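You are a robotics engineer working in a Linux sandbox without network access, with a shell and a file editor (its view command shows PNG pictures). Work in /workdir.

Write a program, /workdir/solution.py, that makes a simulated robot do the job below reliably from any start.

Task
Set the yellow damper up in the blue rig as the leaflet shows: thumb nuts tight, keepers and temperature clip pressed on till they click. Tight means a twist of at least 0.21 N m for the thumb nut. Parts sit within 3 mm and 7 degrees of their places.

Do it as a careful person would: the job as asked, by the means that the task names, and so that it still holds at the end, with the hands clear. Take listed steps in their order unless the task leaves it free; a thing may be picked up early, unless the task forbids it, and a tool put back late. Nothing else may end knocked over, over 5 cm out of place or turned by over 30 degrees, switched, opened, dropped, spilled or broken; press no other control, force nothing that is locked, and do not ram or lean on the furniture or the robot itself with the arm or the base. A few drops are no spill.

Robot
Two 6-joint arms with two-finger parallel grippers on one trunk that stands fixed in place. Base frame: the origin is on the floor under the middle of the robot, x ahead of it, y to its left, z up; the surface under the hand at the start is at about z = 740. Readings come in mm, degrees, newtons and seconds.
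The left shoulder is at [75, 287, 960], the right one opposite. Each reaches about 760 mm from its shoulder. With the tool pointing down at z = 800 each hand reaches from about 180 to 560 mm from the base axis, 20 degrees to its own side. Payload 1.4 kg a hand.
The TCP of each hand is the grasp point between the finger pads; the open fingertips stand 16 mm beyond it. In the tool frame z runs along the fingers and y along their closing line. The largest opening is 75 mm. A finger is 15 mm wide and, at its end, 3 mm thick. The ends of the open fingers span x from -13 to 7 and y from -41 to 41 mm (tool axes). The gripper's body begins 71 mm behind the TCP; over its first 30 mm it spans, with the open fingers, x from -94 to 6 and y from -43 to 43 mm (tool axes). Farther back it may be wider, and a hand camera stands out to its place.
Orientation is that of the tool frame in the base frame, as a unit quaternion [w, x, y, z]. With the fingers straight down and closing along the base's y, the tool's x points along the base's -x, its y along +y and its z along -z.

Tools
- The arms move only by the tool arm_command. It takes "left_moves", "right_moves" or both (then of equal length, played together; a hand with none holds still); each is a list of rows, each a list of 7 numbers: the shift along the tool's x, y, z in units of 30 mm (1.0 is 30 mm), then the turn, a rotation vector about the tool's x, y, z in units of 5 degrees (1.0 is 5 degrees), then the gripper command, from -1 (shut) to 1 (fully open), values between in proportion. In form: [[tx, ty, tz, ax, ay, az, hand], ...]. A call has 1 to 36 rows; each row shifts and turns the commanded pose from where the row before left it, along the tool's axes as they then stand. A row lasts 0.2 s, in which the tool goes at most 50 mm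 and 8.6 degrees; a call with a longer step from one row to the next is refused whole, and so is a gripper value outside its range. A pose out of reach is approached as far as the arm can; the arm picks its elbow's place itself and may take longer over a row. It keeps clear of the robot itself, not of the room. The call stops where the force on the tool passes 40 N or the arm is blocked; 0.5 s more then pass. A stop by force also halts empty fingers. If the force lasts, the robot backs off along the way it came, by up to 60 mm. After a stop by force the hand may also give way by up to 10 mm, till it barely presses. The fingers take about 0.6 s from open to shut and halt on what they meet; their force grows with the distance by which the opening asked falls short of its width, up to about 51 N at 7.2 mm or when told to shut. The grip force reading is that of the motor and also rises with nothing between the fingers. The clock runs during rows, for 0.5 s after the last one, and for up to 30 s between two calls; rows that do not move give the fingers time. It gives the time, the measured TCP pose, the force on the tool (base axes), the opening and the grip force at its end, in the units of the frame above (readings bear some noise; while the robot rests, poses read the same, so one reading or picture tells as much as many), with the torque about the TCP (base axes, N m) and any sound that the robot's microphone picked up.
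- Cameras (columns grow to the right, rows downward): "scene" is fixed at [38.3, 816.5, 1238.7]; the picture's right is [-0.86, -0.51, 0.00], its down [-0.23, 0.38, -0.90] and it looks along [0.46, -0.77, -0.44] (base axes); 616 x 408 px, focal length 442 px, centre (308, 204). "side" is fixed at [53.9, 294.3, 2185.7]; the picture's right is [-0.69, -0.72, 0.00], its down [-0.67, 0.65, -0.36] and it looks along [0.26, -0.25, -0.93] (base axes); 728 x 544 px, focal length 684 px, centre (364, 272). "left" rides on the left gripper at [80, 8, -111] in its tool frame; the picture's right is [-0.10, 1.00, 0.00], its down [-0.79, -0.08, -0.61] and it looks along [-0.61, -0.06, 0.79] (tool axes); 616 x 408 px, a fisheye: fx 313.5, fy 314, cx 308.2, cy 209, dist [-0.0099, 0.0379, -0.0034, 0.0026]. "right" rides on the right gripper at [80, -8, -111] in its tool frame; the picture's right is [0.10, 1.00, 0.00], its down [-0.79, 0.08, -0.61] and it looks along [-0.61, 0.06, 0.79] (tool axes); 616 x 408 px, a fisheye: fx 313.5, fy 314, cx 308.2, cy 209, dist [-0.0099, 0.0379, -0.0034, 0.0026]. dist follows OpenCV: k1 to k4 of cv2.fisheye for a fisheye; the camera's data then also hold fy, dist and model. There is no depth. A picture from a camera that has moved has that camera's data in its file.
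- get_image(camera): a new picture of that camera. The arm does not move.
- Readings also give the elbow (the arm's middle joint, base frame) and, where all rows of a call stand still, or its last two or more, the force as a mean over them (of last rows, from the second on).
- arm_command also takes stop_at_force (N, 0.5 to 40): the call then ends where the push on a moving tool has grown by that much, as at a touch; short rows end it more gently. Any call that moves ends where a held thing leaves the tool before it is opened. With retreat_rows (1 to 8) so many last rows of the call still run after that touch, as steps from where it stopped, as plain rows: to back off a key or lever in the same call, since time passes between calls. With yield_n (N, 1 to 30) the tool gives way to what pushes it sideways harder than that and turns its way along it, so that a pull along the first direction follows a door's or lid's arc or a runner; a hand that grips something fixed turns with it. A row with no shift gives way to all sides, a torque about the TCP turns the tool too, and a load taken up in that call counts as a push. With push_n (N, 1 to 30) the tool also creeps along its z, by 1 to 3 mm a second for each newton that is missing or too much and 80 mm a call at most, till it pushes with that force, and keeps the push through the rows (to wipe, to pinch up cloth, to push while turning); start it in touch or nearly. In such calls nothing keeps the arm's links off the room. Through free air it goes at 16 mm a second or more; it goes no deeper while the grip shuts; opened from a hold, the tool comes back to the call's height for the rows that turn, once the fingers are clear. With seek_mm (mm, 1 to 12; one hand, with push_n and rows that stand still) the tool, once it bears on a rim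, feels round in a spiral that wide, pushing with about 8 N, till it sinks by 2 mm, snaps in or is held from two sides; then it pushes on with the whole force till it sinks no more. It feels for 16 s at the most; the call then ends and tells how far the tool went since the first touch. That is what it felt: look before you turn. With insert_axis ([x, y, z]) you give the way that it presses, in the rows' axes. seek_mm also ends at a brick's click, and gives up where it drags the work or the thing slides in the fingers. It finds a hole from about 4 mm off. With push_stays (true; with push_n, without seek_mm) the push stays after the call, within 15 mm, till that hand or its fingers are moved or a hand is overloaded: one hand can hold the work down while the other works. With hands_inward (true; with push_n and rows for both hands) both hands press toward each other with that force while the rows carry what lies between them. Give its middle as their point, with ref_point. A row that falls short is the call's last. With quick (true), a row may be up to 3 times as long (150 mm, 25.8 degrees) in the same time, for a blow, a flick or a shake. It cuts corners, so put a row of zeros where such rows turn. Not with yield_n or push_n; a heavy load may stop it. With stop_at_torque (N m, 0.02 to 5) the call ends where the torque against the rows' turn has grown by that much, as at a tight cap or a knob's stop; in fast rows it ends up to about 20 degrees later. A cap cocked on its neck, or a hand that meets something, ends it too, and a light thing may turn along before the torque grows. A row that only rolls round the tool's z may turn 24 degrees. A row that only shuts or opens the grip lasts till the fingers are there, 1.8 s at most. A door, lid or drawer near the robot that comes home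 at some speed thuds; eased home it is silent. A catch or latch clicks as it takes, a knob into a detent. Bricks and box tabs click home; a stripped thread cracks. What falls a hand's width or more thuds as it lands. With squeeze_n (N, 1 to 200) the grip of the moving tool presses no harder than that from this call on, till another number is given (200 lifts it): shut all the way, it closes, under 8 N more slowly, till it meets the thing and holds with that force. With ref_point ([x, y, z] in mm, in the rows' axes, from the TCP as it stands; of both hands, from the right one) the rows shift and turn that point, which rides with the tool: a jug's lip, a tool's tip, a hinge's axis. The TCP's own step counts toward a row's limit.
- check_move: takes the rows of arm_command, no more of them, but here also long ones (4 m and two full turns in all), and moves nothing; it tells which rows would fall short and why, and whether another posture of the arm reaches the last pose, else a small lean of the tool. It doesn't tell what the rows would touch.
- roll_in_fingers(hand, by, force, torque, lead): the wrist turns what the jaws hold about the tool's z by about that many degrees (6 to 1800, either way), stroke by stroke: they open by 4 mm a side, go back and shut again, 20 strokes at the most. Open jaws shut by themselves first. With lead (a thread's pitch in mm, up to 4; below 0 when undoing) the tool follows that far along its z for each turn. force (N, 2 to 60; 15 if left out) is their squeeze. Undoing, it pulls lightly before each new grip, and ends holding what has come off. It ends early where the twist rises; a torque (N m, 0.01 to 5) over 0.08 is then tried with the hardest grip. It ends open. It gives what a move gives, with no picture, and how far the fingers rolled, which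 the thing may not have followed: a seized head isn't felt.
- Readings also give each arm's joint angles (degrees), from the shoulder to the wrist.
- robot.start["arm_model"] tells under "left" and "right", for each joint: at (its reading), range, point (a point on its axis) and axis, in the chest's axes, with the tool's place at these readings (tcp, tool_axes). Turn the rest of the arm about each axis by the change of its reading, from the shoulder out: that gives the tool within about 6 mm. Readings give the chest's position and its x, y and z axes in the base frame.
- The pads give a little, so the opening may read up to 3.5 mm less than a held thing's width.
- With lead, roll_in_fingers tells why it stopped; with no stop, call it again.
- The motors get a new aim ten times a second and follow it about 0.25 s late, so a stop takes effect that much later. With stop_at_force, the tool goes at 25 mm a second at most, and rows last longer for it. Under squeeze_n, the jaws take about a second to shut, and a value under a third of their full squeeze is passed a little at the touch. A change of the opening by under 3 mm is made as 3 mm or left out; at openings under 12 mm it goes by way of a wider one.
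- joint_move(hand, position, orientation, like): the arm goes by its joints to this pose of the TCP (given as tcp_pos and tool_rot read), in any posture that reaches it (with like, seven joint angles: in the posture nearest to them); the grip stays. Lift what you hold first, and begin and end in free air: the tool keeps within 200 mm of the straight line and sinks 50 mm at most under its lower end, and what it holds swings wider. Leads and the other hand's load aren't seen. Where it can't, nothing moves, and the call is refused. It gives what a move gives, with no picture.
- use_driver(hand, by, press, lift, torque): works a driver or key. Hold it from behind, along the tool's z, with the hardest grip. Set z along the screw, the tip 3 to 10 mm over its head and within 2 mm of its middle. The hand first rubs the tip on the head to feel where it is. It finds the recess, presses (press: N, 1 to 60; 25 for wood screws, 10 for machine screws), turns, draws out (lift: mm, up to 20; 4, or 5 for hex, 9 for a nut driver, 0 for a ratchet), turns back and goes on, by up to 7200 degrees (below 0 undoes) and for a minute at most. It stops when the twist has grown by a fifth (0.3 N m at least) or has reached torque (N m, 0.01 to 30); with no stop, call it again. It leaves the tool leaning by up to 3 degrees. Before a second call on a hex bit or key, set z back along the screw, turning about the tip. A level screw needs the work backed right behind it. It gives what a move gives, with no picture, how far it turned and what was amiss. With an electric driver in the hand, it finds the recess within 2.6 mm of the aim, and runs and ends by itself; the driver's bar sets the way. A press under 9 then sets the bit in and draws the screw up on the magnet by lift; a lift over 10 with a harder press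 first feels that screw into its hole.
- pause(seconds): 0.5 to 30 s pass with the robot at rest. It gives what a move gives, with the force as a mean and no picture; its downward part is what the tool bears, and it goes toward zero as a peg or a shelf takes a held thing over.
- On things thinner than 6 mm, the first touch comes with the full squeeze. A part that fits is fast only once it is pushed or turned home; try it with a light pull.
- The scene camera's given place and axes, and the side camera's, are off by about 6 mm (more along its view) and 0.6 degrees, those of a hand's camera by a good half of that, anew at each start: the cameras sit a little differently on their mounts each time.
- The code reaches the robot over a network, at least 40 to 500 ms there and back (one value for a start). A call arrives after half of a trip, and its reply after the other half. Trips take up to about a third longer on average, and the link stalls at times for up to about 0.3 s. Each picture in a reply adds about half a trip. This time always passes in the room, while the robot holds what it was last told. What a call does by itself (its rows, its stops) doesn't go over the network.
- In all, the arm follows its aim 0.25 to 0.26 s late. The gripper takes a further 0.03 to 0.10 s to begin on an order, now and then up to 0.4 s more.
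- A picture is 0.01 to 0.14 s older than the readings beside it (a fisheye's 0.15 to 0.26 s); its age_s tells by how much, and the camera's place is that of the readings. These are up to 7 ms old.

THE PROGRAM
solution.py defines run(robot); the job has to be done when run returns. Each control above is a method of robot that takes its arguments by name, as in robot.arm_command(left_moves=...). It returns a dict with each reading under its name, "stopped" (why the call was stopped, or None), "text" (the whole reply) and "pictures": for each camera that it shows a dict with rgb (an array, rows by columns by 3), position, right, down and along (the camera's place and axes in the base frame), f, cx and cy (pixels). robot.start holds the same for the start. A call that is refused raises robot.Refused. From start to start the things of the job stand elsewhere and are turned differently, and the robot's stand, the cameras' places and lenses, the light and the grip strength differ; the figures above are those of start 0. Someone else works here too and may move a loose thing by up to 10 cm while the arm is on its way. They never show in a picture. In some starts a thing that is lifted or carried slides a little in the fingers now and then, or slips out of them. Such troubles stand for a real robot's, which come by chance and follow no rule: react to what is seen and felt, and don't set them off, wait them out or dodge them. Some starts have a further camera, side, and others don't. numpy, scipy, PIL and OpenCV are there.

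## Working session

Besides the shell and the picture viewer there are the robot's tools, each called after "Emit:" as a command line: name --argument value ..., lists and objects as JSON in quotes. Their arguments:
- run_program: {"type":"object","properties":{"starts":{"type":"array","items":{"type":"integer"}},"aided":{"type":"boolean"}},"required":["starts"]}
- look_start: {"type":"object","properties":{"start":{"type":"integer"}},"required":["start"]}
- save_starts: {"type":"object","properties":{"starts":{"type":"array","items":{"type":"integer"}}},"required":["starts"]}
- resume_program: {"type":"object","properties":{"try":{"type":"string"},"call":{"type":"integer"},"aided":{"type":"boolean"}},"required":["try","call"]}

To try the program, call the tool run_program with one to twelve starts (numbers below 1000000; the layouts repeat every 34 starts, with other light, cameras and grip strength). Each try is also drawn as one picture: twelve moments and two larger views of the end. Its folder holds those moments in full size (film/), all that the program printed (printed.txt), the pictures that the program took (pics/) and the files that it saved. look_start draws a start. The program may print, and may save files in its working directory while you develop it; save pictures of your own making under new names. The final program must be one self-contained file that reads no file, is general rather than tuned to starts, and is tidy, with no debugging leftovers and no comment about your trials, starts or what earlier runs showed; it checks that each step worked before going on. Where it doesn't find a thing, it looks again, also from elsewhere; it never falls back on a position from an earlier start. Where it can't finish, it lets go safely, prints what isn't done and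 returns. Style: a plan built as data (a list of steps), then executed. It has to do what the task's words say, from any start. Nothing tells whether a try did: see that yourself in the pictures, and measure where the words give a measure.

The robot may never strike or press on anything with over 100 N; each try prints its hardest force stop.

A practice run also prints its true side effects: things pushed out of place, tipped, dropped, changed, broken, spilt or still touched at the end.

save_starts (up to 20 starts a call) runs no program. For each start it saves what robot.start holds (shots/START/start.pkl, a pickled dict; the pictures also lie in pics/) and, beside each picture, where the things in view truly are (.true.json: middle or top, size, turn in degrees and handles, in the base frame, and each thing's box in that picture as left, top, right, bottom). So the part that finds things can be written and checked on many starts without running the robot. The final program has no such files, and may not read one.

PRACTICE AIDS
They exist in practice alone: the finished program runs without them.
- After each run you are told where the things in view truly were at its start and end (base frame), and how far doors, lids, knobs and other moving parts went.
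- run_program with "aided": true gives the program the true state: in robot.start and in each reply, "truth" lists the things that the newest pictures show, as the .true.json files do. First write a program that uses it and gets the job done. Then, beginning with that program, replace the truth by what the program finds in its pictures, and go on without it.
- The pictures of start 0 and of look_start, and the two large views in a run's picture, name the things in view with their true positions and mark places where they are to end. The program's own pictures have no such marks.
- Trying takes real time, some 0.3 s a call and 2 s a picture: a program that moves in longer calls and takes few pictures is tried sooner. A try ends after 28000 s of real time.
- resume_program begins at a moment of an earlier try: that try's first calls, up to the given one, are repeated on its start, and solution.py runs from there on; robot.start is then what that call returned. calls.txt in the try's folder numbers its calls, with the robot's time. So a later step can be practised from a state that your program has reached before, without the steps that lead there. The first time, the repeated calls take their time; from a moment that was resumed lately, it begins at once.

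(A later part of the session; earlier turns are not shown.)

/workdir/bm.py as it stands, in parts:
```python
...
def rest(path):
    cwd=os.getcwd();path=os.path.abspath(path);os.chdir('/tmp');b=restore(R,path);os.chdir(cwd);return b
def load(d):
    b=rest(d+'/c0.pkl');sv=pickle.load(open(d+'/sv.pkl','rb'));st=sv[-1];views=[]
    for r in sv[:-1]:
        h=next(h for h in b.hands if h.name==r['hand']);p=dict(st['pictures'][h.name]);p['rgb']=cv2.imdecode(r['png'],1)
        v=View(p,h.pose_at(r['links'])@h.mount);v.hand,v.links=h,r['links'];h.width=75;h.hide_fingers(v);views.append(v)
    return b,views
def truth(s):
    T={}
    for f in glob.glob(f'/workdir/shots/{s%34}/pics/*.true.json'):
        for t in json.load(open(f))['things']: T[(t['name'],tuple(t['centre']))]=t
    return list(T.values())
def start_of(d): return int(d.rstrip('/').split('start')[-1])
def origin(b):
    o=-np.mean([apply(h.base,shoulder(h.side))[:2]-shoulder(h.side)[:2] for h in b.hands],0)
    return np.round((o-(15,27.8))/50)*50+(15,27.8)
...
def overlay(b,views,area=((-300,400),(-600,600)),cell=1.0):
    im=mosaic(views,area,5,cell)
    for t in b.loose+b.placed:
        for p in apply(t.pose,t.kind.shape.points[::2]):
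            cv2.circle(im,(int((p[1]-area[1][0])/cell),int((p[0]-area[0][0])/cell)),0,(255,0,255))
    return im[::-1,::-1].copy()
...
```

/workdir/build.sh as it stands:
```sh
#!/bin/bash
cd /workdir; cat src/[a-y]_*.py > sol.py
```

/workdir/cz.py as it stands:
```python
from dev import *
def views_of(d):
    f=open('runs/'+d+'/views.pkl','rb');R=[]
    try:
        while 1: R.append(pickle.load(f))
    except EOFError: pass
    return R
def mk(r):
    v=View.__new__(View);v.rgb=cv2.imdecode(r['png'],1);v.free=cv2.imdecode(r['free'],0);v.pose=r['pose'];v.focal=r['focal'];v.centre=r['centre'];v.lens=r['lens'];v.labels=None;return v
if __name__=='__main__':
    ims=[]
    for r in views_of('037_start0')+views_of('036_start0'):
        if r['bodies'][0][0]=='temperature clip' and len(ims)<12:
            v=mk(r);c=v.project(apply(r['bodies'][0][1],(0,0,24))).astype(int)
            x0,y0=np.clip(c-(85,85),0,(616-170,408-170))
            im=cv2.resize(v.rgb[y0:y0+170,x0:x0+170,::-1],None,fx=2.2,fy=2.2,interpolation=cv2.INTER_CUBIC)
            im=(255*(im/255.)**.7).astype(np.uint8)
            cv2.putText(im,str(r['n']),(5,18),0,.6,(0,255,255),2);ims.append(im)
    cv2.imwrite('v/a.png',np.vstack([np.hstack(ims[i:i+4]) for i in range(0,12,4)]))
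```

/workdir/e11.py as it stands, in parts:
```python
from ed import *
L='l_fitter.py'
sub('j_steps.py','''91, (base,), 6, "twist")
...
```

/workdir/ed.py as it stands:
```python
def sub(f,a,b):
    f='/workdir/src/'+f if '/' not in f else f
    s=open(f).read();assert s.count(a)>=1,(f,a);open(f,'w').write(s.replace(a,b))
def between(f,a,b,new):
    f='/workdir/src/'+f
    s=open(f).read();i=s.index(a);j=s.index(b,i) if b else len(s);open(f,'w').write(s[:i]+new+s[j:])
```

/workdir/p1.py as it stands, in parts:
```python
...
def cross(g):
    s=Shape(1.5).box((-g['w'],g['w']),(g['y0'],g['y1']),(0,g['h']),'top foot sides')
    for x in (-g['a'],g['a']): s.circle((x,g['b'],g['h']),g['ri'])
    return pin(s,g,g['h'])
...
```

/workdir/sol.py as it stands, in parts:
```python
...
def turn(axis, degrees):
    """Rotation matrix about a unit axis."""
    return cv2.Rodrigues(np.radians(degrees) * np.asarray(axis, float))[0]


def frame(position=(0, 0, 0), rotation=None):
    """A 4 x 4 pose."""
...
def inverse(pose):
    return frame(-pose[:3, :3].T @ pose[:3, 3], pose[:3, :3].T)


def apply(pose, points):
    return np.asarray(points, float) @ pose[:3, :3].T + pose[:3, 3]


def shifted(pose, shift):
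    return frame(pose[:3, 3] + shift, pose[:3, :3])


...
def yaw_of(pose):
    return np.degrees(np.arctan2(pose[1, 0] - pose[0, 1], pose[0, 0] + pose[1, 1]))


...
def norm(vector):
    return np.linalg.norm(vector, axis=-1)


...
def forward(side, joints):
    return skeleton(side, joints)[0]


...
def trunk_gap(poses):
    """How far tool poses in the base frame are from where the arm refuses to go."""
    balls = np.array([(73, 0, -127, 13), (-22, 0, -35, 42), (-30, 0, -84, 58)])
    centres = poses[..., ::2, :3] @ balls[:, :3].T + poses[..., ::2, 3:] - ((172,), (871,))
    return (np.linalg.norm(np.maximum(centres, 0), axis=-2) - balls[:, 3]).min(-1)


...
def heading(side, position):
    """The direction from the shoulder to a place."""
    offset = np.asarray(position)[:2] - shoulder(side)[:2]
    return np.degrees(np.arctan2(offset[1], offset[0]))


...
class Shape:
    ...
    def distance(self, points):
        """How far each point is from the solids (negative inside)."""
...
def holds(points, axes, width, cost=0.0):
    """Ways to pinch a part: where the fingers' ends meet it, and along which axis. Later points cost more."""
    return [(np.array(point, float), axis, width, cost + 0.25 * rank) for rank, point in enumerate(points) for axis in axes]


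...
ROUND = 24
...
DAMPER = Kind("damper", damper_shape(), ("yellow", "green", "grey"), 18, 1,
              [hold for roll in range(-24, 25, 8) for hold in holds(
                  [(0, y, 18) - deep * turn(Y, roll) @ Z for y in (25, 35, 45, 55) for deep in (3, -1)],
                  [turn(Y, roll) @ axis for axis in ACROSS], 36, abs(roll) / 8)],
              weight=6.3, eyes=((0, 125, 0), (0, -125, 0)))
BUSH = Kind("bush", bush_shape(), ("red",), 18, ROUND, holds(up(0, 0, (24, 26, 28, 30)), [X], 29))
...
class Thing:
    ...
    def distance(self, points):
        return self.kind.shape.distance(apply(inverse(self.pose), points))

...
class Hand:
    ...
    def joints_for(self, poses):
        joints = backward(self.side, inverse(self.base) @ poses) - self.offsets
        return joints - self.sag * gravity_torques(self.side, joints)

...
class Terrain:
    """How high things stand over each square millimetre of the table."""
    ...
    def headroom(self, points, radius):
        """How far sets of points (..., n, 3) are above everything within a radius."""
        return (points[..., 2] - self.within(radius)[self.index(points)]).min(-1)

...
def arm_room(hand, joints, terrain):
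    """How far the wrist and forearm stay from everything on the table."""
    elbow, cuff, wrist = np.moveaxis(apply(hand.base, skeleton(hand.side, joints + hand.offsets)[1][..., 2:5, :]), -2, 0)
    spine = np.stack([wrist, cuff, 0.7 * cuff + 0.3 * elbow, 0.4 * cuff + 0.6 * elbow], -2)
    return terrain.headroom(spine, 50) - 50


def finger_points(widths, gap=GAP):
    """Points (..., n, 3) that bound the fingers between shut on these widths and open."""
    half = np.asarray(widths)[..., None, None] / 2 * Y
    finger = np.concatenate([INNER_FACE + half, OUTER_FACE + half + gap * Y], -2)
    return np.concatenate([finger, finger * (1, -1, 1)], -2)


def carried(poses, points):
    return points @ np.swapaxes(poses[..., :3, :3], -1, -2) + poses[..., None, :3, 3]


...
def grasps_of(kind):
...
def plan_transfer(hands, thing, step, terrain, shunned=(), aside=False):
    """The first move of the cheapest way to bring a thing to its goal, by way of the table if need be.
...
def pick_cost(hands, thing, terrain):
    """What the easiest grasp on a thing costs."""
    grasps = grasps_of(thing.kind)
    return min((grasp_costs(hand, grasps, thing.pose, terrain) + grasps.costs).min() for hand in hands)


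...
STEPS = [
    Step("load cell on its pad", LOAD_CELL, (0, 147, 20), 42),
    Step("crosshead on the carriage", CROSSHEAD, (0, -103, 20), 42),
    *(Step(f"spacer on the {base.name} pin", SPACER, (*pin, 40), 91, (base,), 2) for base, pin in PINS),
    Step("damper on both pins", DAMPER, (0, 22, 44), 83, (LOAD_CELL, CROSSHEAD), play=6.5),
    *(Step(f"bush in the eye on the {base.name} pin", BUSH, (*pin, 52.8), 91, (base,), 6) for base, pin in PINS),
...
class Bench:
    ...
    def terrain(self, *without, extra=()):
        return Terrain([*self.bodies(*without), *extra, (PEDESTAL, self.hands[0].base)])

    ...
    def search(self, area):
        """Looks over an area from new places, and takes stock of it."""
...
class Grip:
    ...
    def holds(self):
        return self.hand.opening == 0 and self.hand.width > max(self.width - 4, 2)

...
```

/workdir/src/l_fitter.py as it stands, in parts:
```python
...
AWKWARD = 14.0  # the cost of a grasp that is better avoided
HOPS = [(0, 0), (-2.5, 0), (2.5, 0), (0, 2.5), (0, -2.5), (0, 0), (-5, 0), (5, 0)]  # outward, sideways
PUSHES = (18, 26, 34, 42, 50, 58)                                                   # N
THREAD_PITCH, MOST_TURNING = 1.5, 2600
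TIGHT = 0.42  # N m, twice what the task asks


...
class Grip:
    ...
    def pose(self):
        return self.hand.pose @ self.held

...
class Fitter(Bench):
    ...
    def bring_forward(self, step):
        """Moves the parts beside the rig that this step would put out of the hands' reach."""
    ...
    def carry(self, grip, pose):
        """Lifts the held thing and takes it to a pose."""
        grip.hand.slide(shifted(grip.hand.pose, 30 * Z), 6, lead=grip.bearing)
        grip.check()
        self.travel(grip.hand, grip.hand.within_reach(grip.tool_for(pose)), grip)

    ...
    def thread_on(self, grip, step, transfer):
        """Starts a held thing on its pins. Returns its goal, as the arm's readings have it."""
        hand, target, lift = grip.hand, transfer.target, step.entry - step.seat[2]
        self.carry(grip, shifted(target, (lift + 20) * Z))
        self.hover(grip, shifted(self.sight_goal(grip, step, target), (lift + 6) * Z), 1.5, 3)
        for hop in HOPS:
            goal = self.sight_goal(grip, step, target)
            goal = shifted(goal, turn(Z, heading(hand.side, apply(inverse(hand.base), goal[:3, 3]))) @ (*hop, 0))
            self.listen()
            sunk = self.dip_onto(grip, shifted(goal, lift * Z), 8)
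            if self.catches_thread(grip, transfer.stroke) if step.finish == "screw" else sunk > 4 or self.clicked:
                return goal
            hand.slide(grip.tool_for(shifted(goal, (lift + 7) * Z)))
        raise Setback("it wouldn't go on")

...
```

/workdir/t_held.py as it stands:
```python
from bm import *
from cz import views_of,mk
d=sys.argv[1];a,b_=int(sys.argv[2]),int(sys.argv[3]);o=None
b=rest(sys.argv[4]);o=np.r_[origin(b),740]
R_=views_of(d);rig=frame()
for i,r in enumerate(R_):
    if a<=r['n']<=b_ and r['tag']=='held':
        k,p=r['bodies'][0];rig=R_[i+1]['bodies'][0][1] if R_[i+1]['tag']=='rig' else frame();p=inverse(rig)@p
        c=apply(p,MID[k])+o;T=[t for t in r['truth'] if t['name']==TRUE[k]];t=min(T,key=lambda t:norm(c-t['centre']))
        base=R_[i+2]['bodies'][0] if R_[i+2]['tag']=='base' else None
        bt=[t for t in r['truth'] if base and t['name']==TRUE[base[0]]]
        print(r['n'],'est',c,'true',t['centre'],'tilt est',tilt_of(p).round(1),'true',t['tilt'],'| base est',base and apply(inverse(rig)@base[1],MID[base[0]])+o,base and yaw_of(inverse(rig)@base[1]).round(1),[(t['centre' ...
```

```bash
cd /workdir; for s in 13 14 15 16 17 18 20 21 23 25 26 27; do echo -n "$s: "; awk '/\] ==/{n=0} /\] dip/{n++} /\] STEP/{printf "%d ", n}' runs/039_start$s/log.txt; echo; done; sed -n '/checkpoint c1/,/checkpoint c2/p' runs/039_start26/log.txt | grep -v "\] rig" | cut -c1-170; python t_held.py 039_start26 125 300 runs/039_start26/c0.pkl | cut -c1-120
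```

```text
13: 2 1 1 2 2 0 1 1 1 1 1 1 1 2 1 1 1 1 
14: 2 1 2 1 2 0 0 1 2 1 2 1 1 1 1 1 2 1 
15: 1 1 1 1 2 0 
16: 1 1 1 1 2 0 0 1 1 1 1 2 0 
17: 1 6 1 1 2 
18: 2 1 1 2 2 1 0 1 1 1 1 1 1 1 
20: 1 1 1 1 2 1 0 1 1 1 4 2 1 1 
21: 4 1 1 1 1 
23: 1 1 1 1 2 0 0 1 2 1 1 1 1 1 1 1 1 1 
25: 1 1 1 2 2 0 0 1 1 1 1 1 2 2 
26: 1 1 1 2 2 1 2 1 1 1 1 1 1 2 1 1 1 1 
27: 1 1 1 1 2 1 2 1 1 0 
[116 245] checkpoint c1
[116 245] == crosshead on the carriage right 4.29 9.60 True 0.00 pitch 22.50 at [ 0.  0. 36.] [ -91.44 -305.9     0.  ]
[122 263] pick look step [ 0.59  0.13 -1.04  0.    0.   -0.18] sup 0.57 n 313
[124 268] SETBACK stopped in row 4 (right hand): the force on the tool passed its limit at 44 N (the readings are from after the stop); the commanded pose is now the meas
[144 297] missing []
[144 297] == crosshead on the carriage right 4.65 9.60 True 0.00 pitch 22.50 at [ 0.  0. 36.] [ -78.12 -298.17   -0.  ]
[148 307] pick look step [ 0.07  0.04 -1.02  0.    0.   -0.1 ] sup 0.53 n 374
[152 315] shut 9.00 9.60 [ 0.08  0.14 -0.1   0.08  0.05 -0.11]
[157 324] held step [ 0.5   0.22 -0.04  0.13  0.24  0.28] sup 0.67 n 286
[160 327] held step [0.41 0.23 0.06 0.16 0.26 0.23] sup 0.68 n 285
[170 345] dip [-0.26 -0.36  0.  ] [ 3.1  -0.22 -0.1  -0.2 ] -> [3.62 3.1  0.62] [-1.1 -1.7  1.8]
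[173 347] held step [0.41 0.17 0.05 0.24 0.3  0.36] sup 0.69 n 285
[178 356] dip [-0.09 -0.18  0.  ] [ 4.25 -0.04  0.11 -0.03] -> [-1.93 -1.8  -0.65] [-5.1 -2.6  1. ]
[181 359] held step [0.46 0.23 0.01 0.15 0.21 0.25] sup 0.68 n 286
[193 381] dip [ 0.29 -0.17  0.  ] [ 2.31  0.1   0.34 -0.05] -> [ 0.11 -0.2  -0.19] [-2.9 -2.4  1.6]
[196 383] held step [0.45 0.2  0.02 0.21 0.18 0.28] sup 0.70 n 285
[210 409] dip [-0.47 -0.26  0.  ] [ 4.61 -0.01 -0.67 -0.14] -> [-2.66 -1.6  -1.17] [-3.1 -2.5  1.8]
[213 412] held step [ 0.56  0.19 -0.08  0.19  0.13  0.23] sup 0.67 n 286
[220 425] dip [0.29 0.   0.  ] [1.88 0.34 0.03 0.06] -> [ 0.69  0.48 -0.1 ] [-1.8 -0.9  2.7]
[223 428] held step [ 0.5   0.2  -0.    0.19  0.18  0.21] sup 0.67 n 286
[232 444] dip [0.42 0.38 0.  ] [ 0.85 -0.26 -0.26  0.23] -> [ 3.08  2.69 -0.24] [-1.4  0.2  3.9]
[235 447] held step [ 0.56  0.21 -0.07  0.17  0.16  0.2 ] sup 0.66 n 286
[247 469] dip [0.09 0.39 0.  ] [1.61 0.63 0.27 0.34] -> [0.04 0.35 0.15] [-2.8 -2.7  1.2]
[250 471] held step [0.47 0.23 0.03 0.16 0.15 0.2 ] sup 0.68 n 285
[265 499] dip [-0.4   0.12  0.  ] [ 3.62 -0.52 -0.21  0.22] -> [-0.16  0.59  2.49] [-2.1 -3.4  3.5]
[266 500] SETBACK it wouldn't go on
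[272 510] held step [-0.94  0.1  -3.46  0.1   0.81  0.41] sup 0.51 n 292
[278 522] dip [-0.8   0.06  0.  ] [ 4.07  0.19  0.28 -0.18] -> [-1.31 -0.54  0.07] [-1.2  0.6  2.8]
[281 527] == crosshead on the carriage right 4.13 9.60 True 0.00 pitch 22.50 at [ 0.  0. 36.] [ -21.31 -320.54    0.  ]
[285 532] pick look step [ 0.19  0.45 -0.99  0.    0.    0.02] sup 0.63 n 328
[288 538] shut 9.00 9.60 [ 0.33 -0.08 -0.98  0.02 -0.07  0.03]
[293 546] held step [ 0.66  0.33 -0.24  0.16  0.09 -0.04] sup 0.76 n 233
[297 551] held step [ 0.66  0.32 -0.24  0.17  0.11 -0.04] sup 0.76 n 233
[305 566] dip [-0.04 -0.3   0.  ] [ 2.29 -0.56 -0.34  0.02] -> [-0.6  -0.33 -6.32] [ 0.1 -0.6 -0.9]
[306 568] down [ 0.04  0.27  1.81 -0.38 -0.27 -0.12] [-0.2 -0.6 -0.5]
[311 574] after step [-0.93  0.02 -0.18 -0.07  0.14  0.91] sup 0.72 n 295
[311 574] STEP 1 ok cpu 7.79 [([464.0, 12.0, 795.0], -89.0, 0, [760.0, 831.0])]
[311 574] checkpoint c2
[682 1312] checkpoint c10
[682 1312] == thumb nut tight on the crosshead pin left 4.19 30 True 120.00 pitch 22.50 at [ 0.  -0.  11.5] [-157.95 -189.43    0.  ]
[686 1322] pick look step [ 0.91 -0.7   0.53 -0.    0.   -0.  ] sup 0.59 n 157
[691 1332] shut 28.80 30 [-1.03  1.27 -1.14  0.37 -0.13 -0.35]
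[696 1342] held step [-0.01 -0.05 -0.15 -0.33  0.67 -0.  ] sup 0.49 n 97
[696 1342] base step [-0.07  0.08  0.   -0.   -0.   -0.  ] sup 0.71 n 278
[700 1347] held step [ 0.09 -0.11 -0.06 -0.65  1.3  -0.01] sup 0.55 n 97
[700 1347] base step [-0.01  0.05 -0.    0.    0.   -0.03] sup 0.72 n 261
[704 1354] dip [-0.41 -0.11  0.  ] [ 2.64  0.15 -0.09 -0.02] -> [-0.19 -0.87 -1.27] [-0.4  0.6  5.5]
[706 1358] pulled 2.34 [0.46 0.99 1.79]
[711 1370] stroke 119.46 None 119.46 [0.   0.05 0.06] [-0.65 -1.16 -3.17] 
[716 1383] stroke 119.87 None 239.33 [0.   0.1  0.02] [-0.9  -1.46 -3.18] 
[721 1396] stroke 119.62 None 358.95 [-0.01  0.14  0.07] [-0.53 -1.88 -3.77] 
[726 1409] stroke 119.54 None 478.49 [0.08 0.16 0.05] [-0.74 -1.07 -4.17] 
[731 1422] stroke 119.41 None 597.90 [0.01 0.13 0.1 ] [-0.75 -0.77 -2.86] 
[736 1436] stroke 119.51 None 717.41 [0.1  0.12 0.08] [-0.6  -0.53 -3.1 ] 
[741 1448] stroke 119.37 None 836.78 [0.17 0.15 0.07] [-0.82  0.16 -3.09] 
[746 1462] stroke 119.40 None 956.18 [0.03 0.04 0.03] [-0.37  0.47 -3.09] 
[751 1475] stroke 119.51 None 1075.69 [0.11 0.07 0.09] [-0.41  1.43 -2.92] 
[756 1488] stroke 118.93 None 1194.62 [0.11 0.19 0.08] [-0.45  2.88 -2.25] 
[761 1501] stroke 119.05 None 1313.67 [0.15 0.25 0.06] [-0.44  2.32 -1.82] 
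[766 1514] stroke 119.16 None 1432.83 [0.18 0.21 0.09] [-0.15  1.9  -1.71] 
[771 1528] stroke 119.40 None 1552.23 [0.2  0.18 0.07] [-0.28  2.66 -1.84] 
[776 1544] stroke 118.84 None 1671.07 [0.08 0.12 0.24] [-0.15  4.1  -1.4 ] 
[781 1556] stroke 23.75 stopped in row 8 (left hand): the torque grew by the amount asked; the commanded pose is now the measured one 1694.82 [ 0.16  0.01 -0.02] [-3.44 -
[787 1565] stroke 6.06 stopped in row 4 (left hand): the torque grew by the amount asked; the commanded pose is now the measured one 1700.88 [ 0.25  0.13 -0.06] [-0.3  -0
[793 1572] after step [-0.19  0.07  0.02  0.02 -0.04 -0.  ] sup 0.58 n 157
[793 1572] STEP 10 ok cpu 1.81 [([464.0, 275.0, 831.0], -116.0, 0, [823.0, 839.0]), ([465.0, 25.0, 831.0], 127.0, 0, [823.0, 839.0])]
[793 1572] checkpoint c11
[793 1572] == sensor on its studs right 5.20 16 True 0.00 pitch 30.00 at [ 0.  5. 13.] [-124.96   28.09   -0.  ]
[800 1594] pick look step [-0.2   0.81  0.72  0.    0.   -0.26] sup 0.57 n 276
[817 1624] shut 15.10 16 [-0.18 -1.07  1.62 -0.97 -1.16 -0.38]
[822 1632] held step [-0.33 -0.31 -0.7  -0.71  0.02 -0.43] sup 0.47 n 181
[826 1638] held step [-0.32 -0.32 -0.58 -0.56  0.03 -0.42] sup 0.47 n 183
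[831 1646] dip [0.33 0.04 0.  ] [ 4.02 -0.12  0.26 -0.14] -> [ -0.66  -0.9  -10.06] [-2.3 -1.4  0.6]
[832 1648] down [ 0.78  0.47  1.3   0.79 -0.13 -0.1 ] [ 2.2  1.6 -0.2]
[843 1671] after step [ 0.59  0.59 -0.41  0.03 -0.03  0.06] sup 0.50 n 511
[843 1671] after step [ 0.59  0.59 -0.41  0.03 -0.03  0.06] sup 0.50 n 511
[843 1671] STEP 11 ok cpu 1.62 [([399.0, 120.0, 778.0], -90.0, 0, [770.0, 786.0])]
[843 1671] checkpoint c12
[843 1671] == keeper on the left stud left 6.45 16 True 0.00 pitch -0.00 at [ 0.   0.  12.5] [-211.51  200.02    0.  ]
[850 1692] pick look step [ 1.81 -0.15  0.26  0.    0.   -0.  ] sup 0.71 n 88
[854 1700] shut 14.70 16 [0.61 1.12 0.82 0.26 0.02 0.56]
[859 1710] held step [-0.3   0.13 -0.08 -0.11  0.22  0.  ] sup 0.62 n 40
[862 1713] held step [-0.27  0.1  -0.1  -0.04  0.12  0.  ] sup 0.64 n 40
[875 1736] dip [-0.28 -0.18  0.  ] [ 4.84 -0.9   0.7  -1.73] -> [-1.75  0.22 -6.5 ] [-1.6 -0.1  2.9]
[875 1736] down [-1.75  0.22  2.   -0.68  2.27 -1.22] [-1.6 -0.1  2.9]
[876 1739] push 18  [-0.55  0.04  1.8  -0.72  2.01 -1.23] [0.7 1.1 5.3]
[877 1742] push 26  [-0.3   0.    1.69 -0.73  1.95 -1.23] [-0.4 -0.3  4.2]
[878 1744] push 34 snap [-0.17  0.07  0.66 -0.72  1.8  -1.23] [ 0.4 -1.   2. ]
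[883 1751] after step [-0.12 -0.05  1.5  -0.01  0.04  0.  ] sup 0.75 n 88
[883 1751] STEP 12 ok cpu 0.99 [([399.0, 220.0, 790.0], -123.0, 0, [782.0, 797.0])]
[883 1751] checkpoint c13
[883 1751] == keeper on the right stud left 14.78 16 True 0.00 pitch -15.00 at [ 0.   0.  12.5] [-232.34 -237.97    0.  ]
[887 1758] pick look step [ 1.43 -1.79  0.02  0.    0.   -0.  ] sup 0.85 n 87
[893 1770] shut 14.90 16 [-0.06  0.13  0.28  0.19 -0.01  0.51]
[898 1782] held step [ 0.64  1.25  3.42  0.69 -0.18 -0.  ] sup 0.67 n 40
[901 1786] held step [ 0.07  0.04  0.05  0.1  -0.03 -0.  ] sup 0.69 n 39
[913 1807] dip [ 0.64 -0.43  0.  ] [ 3.37  0.88 -0.52 -1.39] -> [ 0.2   0.94 -3.91] [-2.   2.4  3.2]
[916 1810] held step [ 0.06 -0.01  0.05 -0.1   0.04 -0.  ] sup 0.70 n 39
[923 1822] dip [-0.16 -0.58  0.  ] [ 3.47 -1.32  0.28  2.08] -> [ 1.02 -0.82 -4.54] [-1.4 -0.2  4.8]
[923 1822] down [ 1.02 -0.82  3.96 -1.04  0.23  2.05] [-1.4 -0.2  4.8]
[924 1825] push 18  [ 1.78 -0.8   4.41 -0.98  0.03  2.03] [-2.7  3.2  1.1]
[925 1828] push 26 snap [ 1.94 -0.96  3.68 -1.    0.01  2.02] [-3.   2.8  1.3]
[930 1835] after step [ 0.07 -0.    1.02  0.04  0.02 -0.  ] sup 0.78 n 87
[930 1835] STEP 13 ok cpu 1.06 [([399.0, 220.0, 790.0], -123.0, 0, [782.0, 797.0])]
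[930 1835] checkpoint c14
[930 1835] == temperature clip on the green band left 48.25 21.50 False 0.00 pitch 30.00 at [ 0.   2.  36.6] [109.53 155.79   9.8 ]
[934 1846] pick look step [ 0.86 -0.33  0.84 -0.    0.   -0.8 ] sup 0.52 n 321
[946 1868] shut 20.80 21.50 [ 0.2   0.78 -1.43 -1.22 -0.36  0.5 ]
[951 1879] held step [ 0.2   0.59 -0.29  0.36 -0.24 -0.22] sup 0.51 n 161
[956 1889] dip [ 0.19 -0.87  0.  ] [ 3.71 -0.02 -0.14 -0.04] -> [-0.64 -1.03  0.43] [-1.1  2.8  2.7]
[959 1894] == temperature clip on the green band right 27.37 24.00 False 0.00 pitch -30.00 at [ 0.  4. 44.] [-242.28 -228.57    9.8 ]
[966 1917] pick look step [-0.66  2.47  0.32 -0.    0.   -0.09] sup 0.43 n 349
[969 1922] shut 23.30 24.00 [-0.34  1.06  0.12 -0.01  0.1  -0.3 ]
[974 1934] held step [-0.13  0.5  -0.33 -0.45 -0.24 -0.07] sup 0.56 n 310
[977 1940] dip [-0.92  0.42  0.  ] [ 4.36  0.15 -0.31  0.2 ] -> [-2.1   1.09 -0.86] [-2.2 -1.8  2.9]
[980 1945] == temperature clip on the green band left 5.51 24.00 True 0.00 pitch 15.00 at [-0.  0. 44.] [-162.1   -58.91    0.  ]
[987 1966] pick look step [ 1.04 -2.26  0.54  0.    0.    0.55] sup 0.61 n 306
[990 1971] shut 23.10 24.00 [-0.84 -0.7  -0.47 -0.27 -0.03 -0.29]
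[995 1980] held step [ 0.29 -0.08 -0.61  0.15 -0.04 -0.07] sup 0.68 n 259
[995 1980] base step [ 0.24 -0.63  0.    0.    0.    0.41] sup 0.69 n 210
[1004 1994] held step [ 0.29 -0.05 -0.55  0.21 -0.1  -0.08] sup 0.67 n 259
[1004 1994] base step [-0.15 -0.76  0.    0.    0.   -0.07] sup 0.67 n 195
[1011 2006] dip [0.02 0.24 0.  ] [2.51 0.45 0.09 0.14] -> [ 0.14  0.49 -7.76] [-1.6 -0.3  1.4]
[1012 2008] down [ 0.46 -3.05  2.24 -0.39 -0.   -0.3 ] [ 3.  -1.  -0.6]
[1013 2011] push 18  [-1.62 -2.65  0.94 -0.38  0.1  -0.3 ] [-0.4  0.1  3.7]
[1014 2014] push 26  [-1.62 -2.65  0.94 -0.38  0.1  -0.3 ] [-1.5 -0.1  2.5]
[1015 2017] push 34 snap [-2.15 -2.54 -0.44 -0.34  0.29 -0.3 ] [-1.4  0.4  3.2]
[1020 2023] after step [-0.39 -0.69  0.55  0.08 -0.02  0.04] sup 0.62 n 253
[1020 2023] STEP 14 ok cpu 8.88 []
[1020 2023] checkpoint c15
[1020 2023] == saddle on its posts left 14.59 9.60 True 0.00 pitch 45.00 at [-0.  0. 25.] [-227.15 -433.68    0.  ]
[1024 2033] pick look step [ 0.11 -0.36  0.58 -0.    0.    0.03] sup 0.60 n 320
[1027 2038] shut 8.80 9.60 [ 0.94 -0.8  -1.05 -0.04 -0.21  0.15]
[1032 2049] held step [ 0.13  0.29  0.19 -0.41 -0.25 -0.05] sup 0.59 n 258
[1037 2056] held step [ 0.19  0.24  0.16 -0.5  -0.29 -0.01] sup 0.62 n 258
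[1048 2076] dip [0.08 0.23 0.  ] [ 4.32  0.52 -0.31 -0.33] -> [-0.54  0.25 -5.78] [-2.8  0.2  0.2]
[1049 2078] down [ 0.12  0.06  0.45  0.12 -0.19 -0.29] [ 0.5 -0.3  1.6]
[1054 2084] after step [-0.16 -0.2  -0.29 -0.12  0.07 -0.41] sup 0.65 n 259
[1054 2084] STEP 15 ok cpu 1.14 [([465.0, 155.0, 842.0], -90.0, 0, [820.0, 865.0])]
[1054 2084] checkpoint c16
[1054 2084] == first weight on the saddle left 4.10 50 True 0.00 pitch 22.50 at [ 0. -0. 11.] [-191.01 -336.26    0.  ]
[1058 2093] pick look step [ 0.79 -0.84  0.66 -0.    0.   -0.  ] sup 0.71 n 239
[1066 2108] shut 48.30 50 [-0.45 -0.27 -0.95 -0.08 -0.17 -0.04]
[1071 2117] held step [ 0.16  0.14  0.13 -0.36 -0.7  -0.01] sup 0.69 n 164
[1071 2117] base step [ 0.05  0.24 -0.    0.   -0.   -0.07] sup 0.60 n 218
[1074 2120] held step [ 0.16  0.15  0.16 -0.35 -0.74  0.  ] sup 0.70 n 164
[1074 2120] base step [-0.02 -0.05 -0.    0.   -0.   -0.02] sup 0.62 n 227
[1082 2135] dip [-0.42  0.24  0.  ] [4.15 0.22 0.39 0.42] -> [-1.37  0.81 -8.69] [-2.5  0.8 -1.6]
[1083 2137] down [ 0.68 -0.79 -0.3  -0.01 -0.14 -0.46] [0.2 0.7 0.3]
[1088 2144] after step [-0.65 -0.34 -0.49 -0.06 -0.21  0.  ] sup 0.73 n 171
[1088 2144] STEP 16 ok cpu 1.11 [([464.0, 154.0, 839.0], -149.0, 0, [832.0, 846.0]), ([449.0, -283.0, 747.0], 107.0, 0, [740.0, 754.0])]
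[1088 2144] checkpoint c17
[1088 2144] == second weight on the saddle right 6.06 50 True 0.00 pitch 37.50 at [ 0.   0.  12.5] [ -15.07 -411.23    0.  ]
[1094 2160] pick look step [-0.16  0.31 -0.94 -0.    0.    0.  ] sup 0.59 n 240
[1100 2171] shut 48.30 50 [-1.01 -0.29 -0.9   0.08  0.21 -0.09]
[1105 2181] held step [-0.31  0.1   0.52 -0.4   0.59  0.  ] sup 0.60 n 167
[1105 2181] base step [-0.29 -0.07 -0.    0.    0.    0.51] sup 0.48 n 187
[1110 2188] held step [-0.33  0.13  0.44  0.05  0.23  0.01] sup 0.56 n 167
[1110 2188] base step [ 0.25  0.05  0.    0.    0.   -0.08] sup 0.47 n 179
[1116 2198] dip [0.26 0.22 0.  ] [ 3.19 -0.45 -0.23  0.57] -> [-0.17 -0.79 -9.82] [-2.4 -1.3 -1.8]
[1117 2200] down [-0.77 -0.52  0.37  0.03 -0.1  -0.06] [ 3.6  3.9 -1.8]
[1122 2206] after step [ 0.28  0.4   0.04 -0.25  0.53  0.  ] sup 0.39 n 207
[1122 2206] STEP 17 ok cpu 1.25 [([464.0, 155.0, 839.0], -149.0, 0, [832.0, 846.0]), ([464.0, 155.0, 853.0], 122.0, 0, [846.0, 860.0])]
[1122 2206] checkpoint c18
157 est [465.6   13.33 831.32] true [466.0, 13.0, 831.0] tilt est 0.4 true 0 | base est None None []
160 est [465.29  12.14 824.14] true [466.0, 12.0, 824.0] tilt est 0.2 true 0 | base est None None []
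173 est [462.99  11.65 818.25] true [463.0, 12.0, 818.0] tilt est 0.4 true 0 | base est None None []
181 est [464.28  12.18 824.13] true [465.0, 12.0, 824.0] tilt est 0.1 true 0 | base est None None []
196 est [464.67   9.85 818.83] true [465.0, 10.0, 819.0] tilt est 1.1 true 1 | base est None None []
213 est [465.13  16.57 828.08] true [465.0, 17.0, 828.0] tilt est 0.5 true 1 | base est None None []
223 est [468.48  10.69 827.62] true [469.0, 11.0, 828.0] tilt est 0.2 true 0 | base est None None []
235 est [468.22  16.87 826.95] true [468.0, 17.0, 827.0] tilt est 0.9 true 1 | base est None None []
250 est [463.61   9.71 830.24] true [464.0, 10.0, 830.0] tilt est 0.6 true 1 | base est None None []
272 est [ 445.15 -201.75  785.64] true [445.0, -202.0, 786.0] tilt est 1.6 true 1 | base est None None []
293 est [462.52  14.74 829.35] true [462.0, 15.0, 830.0] tilt est 0.5 true 0 | base est None None []
297 est [466.4   12.13 823.54] true [466.0, 12.0, 824.0] tilt est 0.2 true 0 | base est None None []
```

```bash
cd /workdir; cat > e12.py <<'E'
from ed import *
L='l_fitter.py'
between(L,'HOPS = [','THREAD_PITCH,','''PUSHES = (18, 26, 34, 42, 50, 58)  # N
# Where a pin is felt for, in strides along the camera's line of sight, in which it judges worst, and across it.
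HOPS = [(-0.3, 0), (-1.3, 0), (0.7, 0), (-0.5, 1), (-0.5, -1), (-2.3, 0), (-0.3, 0), (1.7, 0), (-1.5, 1), (-1.5, -1)]
''')
sub(L,'''            goal = shifted(goal, turn(Z, heading(hand.side, apply(inverse(hand.base), goal[:3, 3]))) @ (*hop, 0))
''','''            sight = (grip.pose - hand.pose @ hand.mount)[:3, 3] * (1, 1, 0)
            goal = shifted(goal, stride * (hop[0] * sight + hop[1] * np.cross(Z, sight)) / norm(sight))
''')
sub(L,'''        self.carry(grip, shifted(target, (lift + 20) * Z))''','''        stride = 2.2 if step.kind.symmetry == ROUND or step.kind is DAMPER else 1.3
        self.carry(grip, shifted(target, (lift + 20) * Z))''')
E
python e12.py; ./build.sh
cat > pl.py <<'E'
from bm import *
class Stop(Exception): pass
def plan_all(b,verbose=False):
    out=[]
    b.take_hold=lambda thing,transfer:(thing,transfer)
    def set_down(g,target): out.append('[%s(%d,%d)>%s%d(%d,%d)]'%(g[0].kind.name,*g[0].pose[:2,3],g[1].hand.name[0],g[1].cost,*target[:2,3]));g[0].pose=target
    b.set_down=set_down
    for i,step in enumerate(STEPS):
        b.bring_forward(step)
        things=sorted([t for t in b.loose if t.kind is step.kind],key=lambda t:-t.pose[1,3]);s='%d:'%i
        if not things: out.append(s+'MISSING');continue
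        for k in range(5):
            for thing in things:
                tr_=plan_transfer(b.hands,thing,step,b.terrain(thing))
                if tr_: break
            if not tr_: s+='NONE(%d,%d)'%tuple(thing.pose[:2,3]);break
            s+='%s%d'%(tr_.hand.name[0],tr_.cost)
            if tr_.final: break
            thing.pose=tr_.target;things=[thing];s+='>'
        if step.kind is BUSH:
            thing.pose=shifted(step.goal,19*Z);dm=b.placed[4];t=plan_transfer(b.hands,dm,STEPS[4],b.terrain(dm))
            if not t or t.cost>14: out.append('shake%s'%(t and int(t.cost)))
        thing.pose=step.goal;b.loose.remove(thing);b.placed.append(thing);out.append(s)
    return out
if __name__=='__main__':
    for d in sorted(sum([glob.glob('runs/'+a) for a in sys.argv[1:]],[]),key=start_of):
        b=rest(d+'/c0.pkl');t=time.time();o=plan_all(b);print(start_of(d),origin(b),' '.join(x for x in o if not re.fullmatch(r'\d+:[lr]1?\d',x) or re.search(r'[lr]1[5-9]',x)),'%.0fs'%(time.time()-t),flush=True)
E
(python pl.py '038_*' '040_start[12]*' > /tmp/pl1.txt 2>&1 &) ; timeout 560 python pl.py '039_*' '040_start3*' > /tmp/pl2.txt 2>&1; sleep 15; cat /tmp/pl1.txt /tmp/pl2.txt
```

```text
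0 [515.  -22.2] 14:l47>l30 15:r28 34s
1 [415.  177.8] 4:l46>l16 12:l15 14:l46>l28>l5 29s
2 [565.   77.8] 0:l26>l5 14:l34>l11 17:NONE(88,-176) 30s
3 [465.  177.8] 0:l22>l3 4:l29>l7 14:l49>l28>l5 33s
4 [465.   77.8] 1:r21>r4 4:l29>l4 14:l28>l5 31s
5 [515.  -22.2] 14:l46>l30 24s
6 [565.  127.8] 0:l27>l5 14:l38>l11 15:r24>l4 30s
7 [465.   77.8] 3:l20 12:l23 14:l28>l5 26s
8 [515.  127.8] 1:r24>r5 14:l44>l28>l6 35s
9 [465.   27.8] 14:l43>l27>l6 32s
10 [465.  -22.2] 11:l22>r6 14:l48>r29>l7 29s
11 [465.   27.8] 1:r23>r4 14:l29>l5 29s
12 [615.   77.8] 1:r19 3:NONE(124,230) 14:l58>l40>l18 38s
19 [515.  127.8] 0:l16 5:l15 11:NONE(70,100) 14:l37>l7 15:r21>l3 32s
22 [515.   77.8] [bush(108,-3)>l25(-20,320)] 11:l21>r6 12:l17 14:l37>l7 23s
13 [515.   27.8] 12:l18 14:l33>l8 27s
14 [515.   27.8] 14:l30>l8 24s
15 [615.   77.8] 0:l28>l7 1:r31>r8 11:r40>l18 13:NONE(101,142) 14:l45>l21 15:r16 17:r24>l6 34s
16 [465.   27.8] 12:l18 14:l44>r27>l5 24s
17 [465.   77.8] 10:r22 14:l27>l5 16:r15 25s
18 [515.   77.8] 1:r26>r5 [keeper(91,-29)>l27(-160,-80)] 14:l47>l29>l6 33s
20 [415.   77.8] 4:r33>r6 10:r18 13:MISSING 14:l28>l5 17:r16 22s
21 [465.  127.8] 0:l22>l3 4:NONE(-245,0) 13:r24 14:l36>l5 28s
23 [465.  127.8] 14:l34>l5 29s
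25 [565.   77.8] 0:l23>l5 1:r26>r5 13:NONE(93,-130) 14:l49>l33>l11 39s
26 [465.  127.8] 14:l48>r27>l5 30s
27 [465.   77.8] 14:l44>l27>l5 27s
30 [465.  127.8] 1:r28>r4 14:l46>l27>l5 29s
31 [465.  127.8] 9:l17 14:l31>l6 24s
32 [515.   77.8] 11:l15 14:l48>l29>l7 16:r18 30s
33 [515.  177.8] 14:l32>l7 15:r19>l2 29s
```

```bash
cd /workdir; sleep 30; tail -3 /tmp/pl1.txt; cat > t_none.py <<'E'
from bm import *
def run_(d,xy):
    b=rest(d+'/c0.pkl');th=min(b.loose,key=lambda t:norm(t.pose[:2,3]-xy));s=[]
    print(d,th.kind.name,th.pose[:3,3],round(yaw_of(th.pose)),'rigdist',RIG.distance(th.pose[:3,3]),'near',[(t.kind.name,t.pose[:2,3].round()) for t in b.loose if t is not th and t.distance(th.pose[:3,3]+5*Z)<90])
    print('   bare',pick_cost(b.hands,th,Terrain([(PEDESTAL,b.hands[0].base)])),'rig only',pick_cost(b.hands,th,Terrain([(RIG,frame()),(PEDESTAL,b.hands[0].base)])))
    for i,step in enumerate(STEPS):
        s.append('%d:%.0f'%(i,pick_cost(b.hands,th,b.terrain(th))))
        ts=sorted([t for t in b.loose if t.kind is step.kind and t is not th],key=lambda t:-t.pose[1,3])
        if not ts: break
        ts[0].pose=step.goal;b.loose.remove(ts[0]);b.placed.append(ts[0])
    print('  ',' '.join(s),flush=True)
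    return b,th
if __name__=='__main__':
  for d,xy in (('038_start2',(88,-176)),('040_start12',(124,230)),('040_start19',(70,100)),('039_start15',(101,142)),('039_start25',(93,-130)),('039_start21',(-245,0))): run_('runs/'+d,xy)
E
python t_none.py
```

```text
19 [515.  127.8] 0:l16 5:l15 11:NONE(70,100) 14:l37>l7 15:r21>l3 32s
22 [515.   77.8] [bush(108,-3)>l25(-20,320)] 11:l21>r6 12:l17 14:l37>l7 23s
24 [515.   77.8] [keeper(108,-156)>r29(-119,-20)] 14:l52>r28>l6 33s
runs/038_start2 weight [  88.2  -176.04   -0.  ] 0 rigdist 30.26689962549849 near [('leaflet', array([186.,  24.]))]
   bare 4.375665793707751 rig only inf
   0:inf 1:inf 2:inf 3:inf 4:inf 5:inf 6:inf 7:inf 8:inf 9:inf 10:inf 11:inf 12:inf 13:inf 14:inf 15:inf 16:inf 17:inf
runs/040_start12 spacer [124.04 230.43  -0.  ] 0 rigdist 66.06617073826555 near [('leaflet', array([166.,  29.]))]
   bare 6.593306351749386 rig only inf
   0:inf 1:inf 2:inf 3:inf
runs/040_start19 sensor [ 70.74 100.45   0.  ] 2 rigdist 12.89335268633572 near []
   bare 19.20163205678662 rig only inf
   0:inf 1:inf 2:inf 3:inf 4:inf 5:inf 6:inf 7:inf 8:inf 9:inf 10:inf 11:inf
runs/039_start15 keeper [101.4  142.33   0.  ] 0 rigdist 43.44273731088552 near [('leaflet', array([142., -73.]))]
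   bare 6.6998880578201145 rig only inf
   0:inf 1:inf 2:inf 3:inf 4:inf 5:inf 6:inf 7:inf 8:inf 9:inf 10:inf 11:inf 12:inf 13:inf
runs/039_start25 keeper [  93.19 -130.62   -0.  ] 0 rigdist 35.24481656690327 near [('leaflet', array([176.,  72.])), ('crosshead', array([ 135., -233.]))]
   bare 4.538339856887213 rig only inf
   0:inf 1:inf 2:inf 3:inf 4:inf 5:inf 6:inf 7:inf 8:inf 9:inf 10:inf 11:inf 12:inf 13:inf
runs/039_start21 damper [-245.93    0.76   -0.  ] 21 rigdist 157.94283725211972 near []
   bare inf rig only inf
   0:inf 1:inf 2:inf 3:inf 4:inf
```

```bash
cd /workdir; cat > t_why.py <<'E'
from bm import *
def why(b,th,terrain,n=6):
    g=grasps_of(th.kind);rows=[]
    for hand in b.hands:
        T=(th.pose@g.poses).reshape(-1,4,4);W=np.tile(g.widths,len(g.poses));P=g.poses.reshape(-1,4,4)
        k=(T[:,2,2]<-.2)&(np.abs(T[:,2,1])<.45);T,W,P=T[k],W[k],P[k]
        q=hand.joints_for(T);room=np.minimum(q-LOWEST,HIGHEST-q);room[:,1]=q[:,1]+22;room[:,2]=np.minimum(q[:,2]-14,175-q[:,2])
        k=(room.min(1)>1);T,W,q,P=T[k],W[k],q[k],P[k];room=room[k]
        if not len(T): continue
        H=carried(T,HOUSING);F=carried(T,finger_points(W));tg=trunk_gap(forward(hand.side,q))
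        hh=[terrain.headroom(H,r) for r in(11,6,3)];fh=terrain.headroom(F,0);ar=arm_room(hand,q,terrain)
        for i in range(len(T)):
            rows.append((min((q[i,2]-16)/2,room[i].min()*3,hh[1][i],fh[i]*4,ar[i],tg[i]),hand.name[0],'J3 %.0f room %.0f pitch %.0f yaw %.0f house %.0f %.0f %.0f fing %.1f arm %.0f trunk %.0f at %s'%(q[i,2],room[i].min(),-np.degrees(np.arcsin(T[i,2,0]))*-1,np.degrees(np.arctan2(-T[i,0,1],T[i,1,1])),hh[0][i],hh[1][i],hh[2][i],fh[i],ar[i],tg[i],apply(P[i],FINGER_END).round())))
    rows.sort(key=lambda r:-r[0])
    for r in rows[:n]: print('   %.1f'%r[0],*r[1:])
if __name__=='__main__':
  for d,xy in (('038_start2',(88,-176)),('040_start12',(124,230)),('040_start19',(70,100)),('039_start15',(101,142)),('039_start25',(93,-130)),('039_start21',(-245,0))):
    b=rest('runs/'+d+'/c0.pkl');th=min(b.loose,key=lambda t:norm(t.pose[:2,3]-xy));print(d,th.kind.name,th.pose[:3,3],origin(b));why(b,th,b.terrain(th))
E
python t_why.py; cat /tmp/pl1.txt | tail -3
```

```text
038_start2 weight [  88.2  -176.04   -0.  ] [565.   77.8]
   8.5 r J3 46 room 32 pitch -37 yaw 0 house 1 8 8 fing 3.8 arm 74 trunk 325 at [ 0.  0. 14.]
   7.0 r J3 46 room 32 pitch -37 yaw 0 house -1 7 7 fing 2.3 arm 72 trunk 325 at [ 0.  0. 12.]
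   3.2 r J3 46 room 32 pitch -37 yaw 0 house -2 5 5 fing 0.8 arm 71 trunk 325 at [ 0.  0. 11.]
   -2.8 r J3 47 room 33 pitch -37 yaw 0 house -4 4 4 fing -0.7 arm 69 trunk 325 at [ 0.  0. 10.]
   -3.2 r J3 51 room 37 pitch -37 yaw 15 house -16 -3 8 fing 3.8 arm 74 trunk 330 at [ 0.  0. 14.]
   -4.7 r J3 51 room 37 pitch -37 yaw 15 house -17 -5 7 fing 2.3 arm 72 trunk 330 at [ 0.  0. 12.]
040_start12 spacer [124.04 230.43  -0.  ] [615.   77.8]
   8.1 l J3 32 room 18 pitch -52 yaw -30 house 10 10 10 fing 3.9 arm 92 trunk 419 at [ 0.  0. 14.]
   8.0 l J3 32 room 18 pitch -52 yaw -30 house 8 8 8 fing 2.4 arm 90 trunk 419 at [ 0.  0. 12.]
   6.9 l J3 30 room 16 pitch -45 yaw -0 house -15 8 8 fing 2.2 arm 82 trunk 406 at [ 0. -0. 12.]
   6.9 l J3 30 room 16 pitch -45 yaw -0 house -14 10 10 fing 3.7 arm 84 trunk 406 at [ 0. -0. 14.]
   3.5 l J3 32 room 18 pitch -52 yaw -30 house 7 7 7 fing 0.9 arm 89 trunk 419 at [ 0.  0. 11.]
   3.0 l J3 30 room 16 pitch -45 yaw -0 house -17 7 7 fing 0.7 arm 81 trunk 406 at [ 0. -0. 11.]
040_start19 sensor [ 70.74 100.45   0.  ] [515.  127.8]
   -34.0 l J3 18 room 4 pitch 0 yaw -88 house 60 60 60 fing -8.5 arm 126 trunk 356 at [ 0. 50. 13.]
   -34.0 l J3 33 room 16 pitch -0 yaw 92 house 41 41 60 fing -8.5 arm 126 trunk 355 at [ 0. 50. 13.]
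   -34.0 l J3 33 room 16 pitch -0 yaw 92 house 41 41 41 fing -8.5 arm 126 trunk 356 at [ 0. 35. 13.]
   -34.0 l J3 32 room 15 pitch -0 yaw 92 house 41 60 60 fing -8.5 arm 126 trunk 356 at [ 0. 20. 13.]
   -34.0 l J3 30 room 14 pitch -0 yaw 92 house 60 60 60 fing -8.5 arm 126 trunk 357 at [ 0.  5. 13.]
   -37.4 l J3 32 room 16 pitch 7 yaw 92 house 33 33 33 fing -9.3 arm 118 trunk 355 at [ 0. 50. 13.]
039_start15 keeper [101.4  142.33   0.  ] [615.   77.8]
   6.5 l J3 29 room 15 pitch -45 yaw -0 house 13 13 13 fing 2.2 arm 82 trunk 389 at [ 0. -0. 12.]
   6.5 l J3 29 room 15 pitch -45 yaw -0 house 14 14 14 fing 3.7 arm 84 trunk 389 at [ 0. -0. 14.]
   6.2 l J3 28 room 14 pitch -45 yaw -15 house 8 8 8 fing 2.2 arm 82 trunk 393 at [ 0.  0. 12.]
   6.2 l J3 28 room 14 pitch -45 yaw -15 house 10 10 10 fing 3.7 arm 84 trunk 393 at [ 0.  0. 14.]
   3.0 l J3 28 room 14 pitch -45 yaw -15 house 7 7 7 fing 0.7 arm 81 trunk 393 at [ 0.  0. 11.]
   3.0 l J3 29 room 15 pitch -45 yaw -0 house 11 11 11 fing 0.7 arm 81 trunk 389 at [ 0. -0. 11.]
039_start25 keeper [  93.19 -130.62   -0.  ] [565.   77.8]
   0.7 r J3 38 room 24 pitch -38 yaw -0 house 1 1 1 fing 3.8 arm 75 trunk 324 at [ 0.  0. 14.]
   -0.8 r J3 38 room 24 pitch -38 yaw -0 house -1 -1 -1 fing 2.3 arm 74 trunk 324 at [ 0.  0. 12.]
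   -2.3 r J3 38 room 24 pitch -38 yaw -0 house -2 -2 -2 fing 0.8 arm 72 trunk 324 at [ 0.  0. 11.]
   -3.8 r J3 38 room 24 pitch -38 yaw -0 house -4 -4 -4 fing -0.7 arm 71 trunk 324 at [ 0.  0. 10.]
   -4.1 l J3 40 room 26 pitch -53 yaw -45 house -4 -4 -4 fing 3.9 arm 55 trunk 357 at [ 0.  0. 14.]
   -5.6 l J3 40 room 26 pitch -53 yaw -45 house -6 -6 -6 fing 2.4 arm 53 trunk 357 at [ 0.  0. 12.]
039_start21 damper [-245.93    0.76   -0.  ] [465.  127.8]
   9.9 l J3 113 room 35 pitch 22 yaw -69 house -27 30 30 fing 2.5 arm 97 trunk 15 at [ 0. 25. 19.]
   8.4 l J3 106 room 28 pitch 29 yaw -69 house -24 15 15 fing 2.1 arm 85 trunk 15 at [ 0. 25. 19.]
   7.4 r J3 92 room 43 pitch -43 yaw 111 house -10 27 27 fing 1.9 arm 107 trunk 23 at [ 0. 25. 19.]
   5.5 l J3 128 room 47 pitch 0 yaw -69 house -16 43 43 fing 1.4 arm 116 trunk 18 at [ 0. 25. 19.]
   4.8 r J3 90 room 43 pitch -43 yaw 111 house -43 5 27 fing 1.9 arm 107 trunk 19 at [ 0. 35. 19.]
   2.4 l J3 124 room 46 pitch 7 yaw -69 house -15 35 47 fing 0.6 arm 110 trunk 15 at [ 0. 35. 19.]
24 [515.   77.8] [keeper(108,-156)>r29(-119,-20)] 14:l52>r28>l6 33s
28 [515.   77.8] 14:l45>l28>l7 15:r25>l3 29s
29 [465.   27.8] 3:r16 11:l23>r6 14:l44>l27>l5 28s
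```

```bash
cd /workdir; cat > t_w2.py <<'E'
from t_why import *
b=rest('runs/040_start19/c0.pkl');th=min(b.loose,key=lambda t:norm(t.pose[:2,3]-(70,100)))
print([(t['centre'],t['yaw']) for t in truth(19) if 'stroke' in t['name']],apply(th.pose,MID['sensor'])+np.r_[origin(b),740],yaw_of(th.pose))
for ys in ((-34,),(-50,),(-70,)):
  SENSOR.holds=[hold for roll in range(-24,25,8) for hold in holds([(0,y,8)+up_*turn(Y,roll)@Z for y in ys for up_ in (2,4.5)],[turn(Y,roll)@a for a in ACROSS],5,8)]
  grasps_of.cache_clear();print(ys,len(grasps_of(SENSOR).widths));why(b,th,b.terrain(th),4)
b,views=load('runs/040_start19');cv2.imwrite('v/a.png',cv2.resize(overlay(b,views,((-120,200),(-100,300)),.5),None,fx=1.2,fy=1.2))
E
python t_w2.py
```

```text
[([586.0, 228.0, 748.0], -88.0)] [585.74 228.25 748.  ] 1.961741152756394
(-34,) 42
   -121.0 l J3 50 room 34 pitch -7 yaw -88 house -24 -22 -22 fing -30.3 arm 45 trunk 344 at [ -1. -34.  12.]
   -127.4 l J3 27 room 13 pitch 7 yaw -88 house -35 -32 -32 fing -31.9 arm 34 trunk 346 at [ -1. -34.  12.]
   -137.3 l J3 27 room 13 pitch 7 yaw -88 house -37 -35 -35 fing -34.3 arm 32 trunk 347 at [ -0. -34.  10.]
   -141.0 l J3 42 room 28 pitch 0 yaw -88 house -27 -27 -27 fing -35.2 arm 41 trunk 345 at [ -1. -34.  12.]
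(-50,) 310
   14.1 l J3 55 room 15 pitch -0 yaw 92 house -27 53 53 fing 3.5 arm 123 trunk 345 at [ -1. -50.  12.]
   9.2 l J3 37 room 23 pitch -37 yaw -88 house 3 12 12 fing 2.3 arm 115 trunk 357 at [  0. -50.  12.]
   9.0 l J3 40 room 26 pitch -45 yaw -88 house 13 13 13 fing 2.2 arm 104 trunk 357 at [  0. -50.  12.]
   5.8 l J3 28 room 14 pitch 7 yaw 92 house 47 47 47 fing 4.2 arm 118 trunk 358 at [  0. -50.  13.]
(-70,) 263
   4.0 l J3 40 room 26 pitch -45 yaw -88 house -7 4 4 fing 2.2 arm 104 trunk 357 at [  0. -70.  12.]
   -1.0 l J3 40 room 26 pitch -45 yaw -88 house -9 1 1 fing -0.3 arm 102 trunk 357 at [  0. -70.  10.]
   -6.0 l J3 36 room 22 pitch -37 yaw -88 house -6 -6 -6 fing 2.3 arm 115 trunk 358 at [  0. -70.  12.]
   -7.5 l J3 75 room 17 pitch 14 yaw 92 house -33 19 19 fing -1.9 arm 101 trunk 334 at [ -1. -70.  12.]
```

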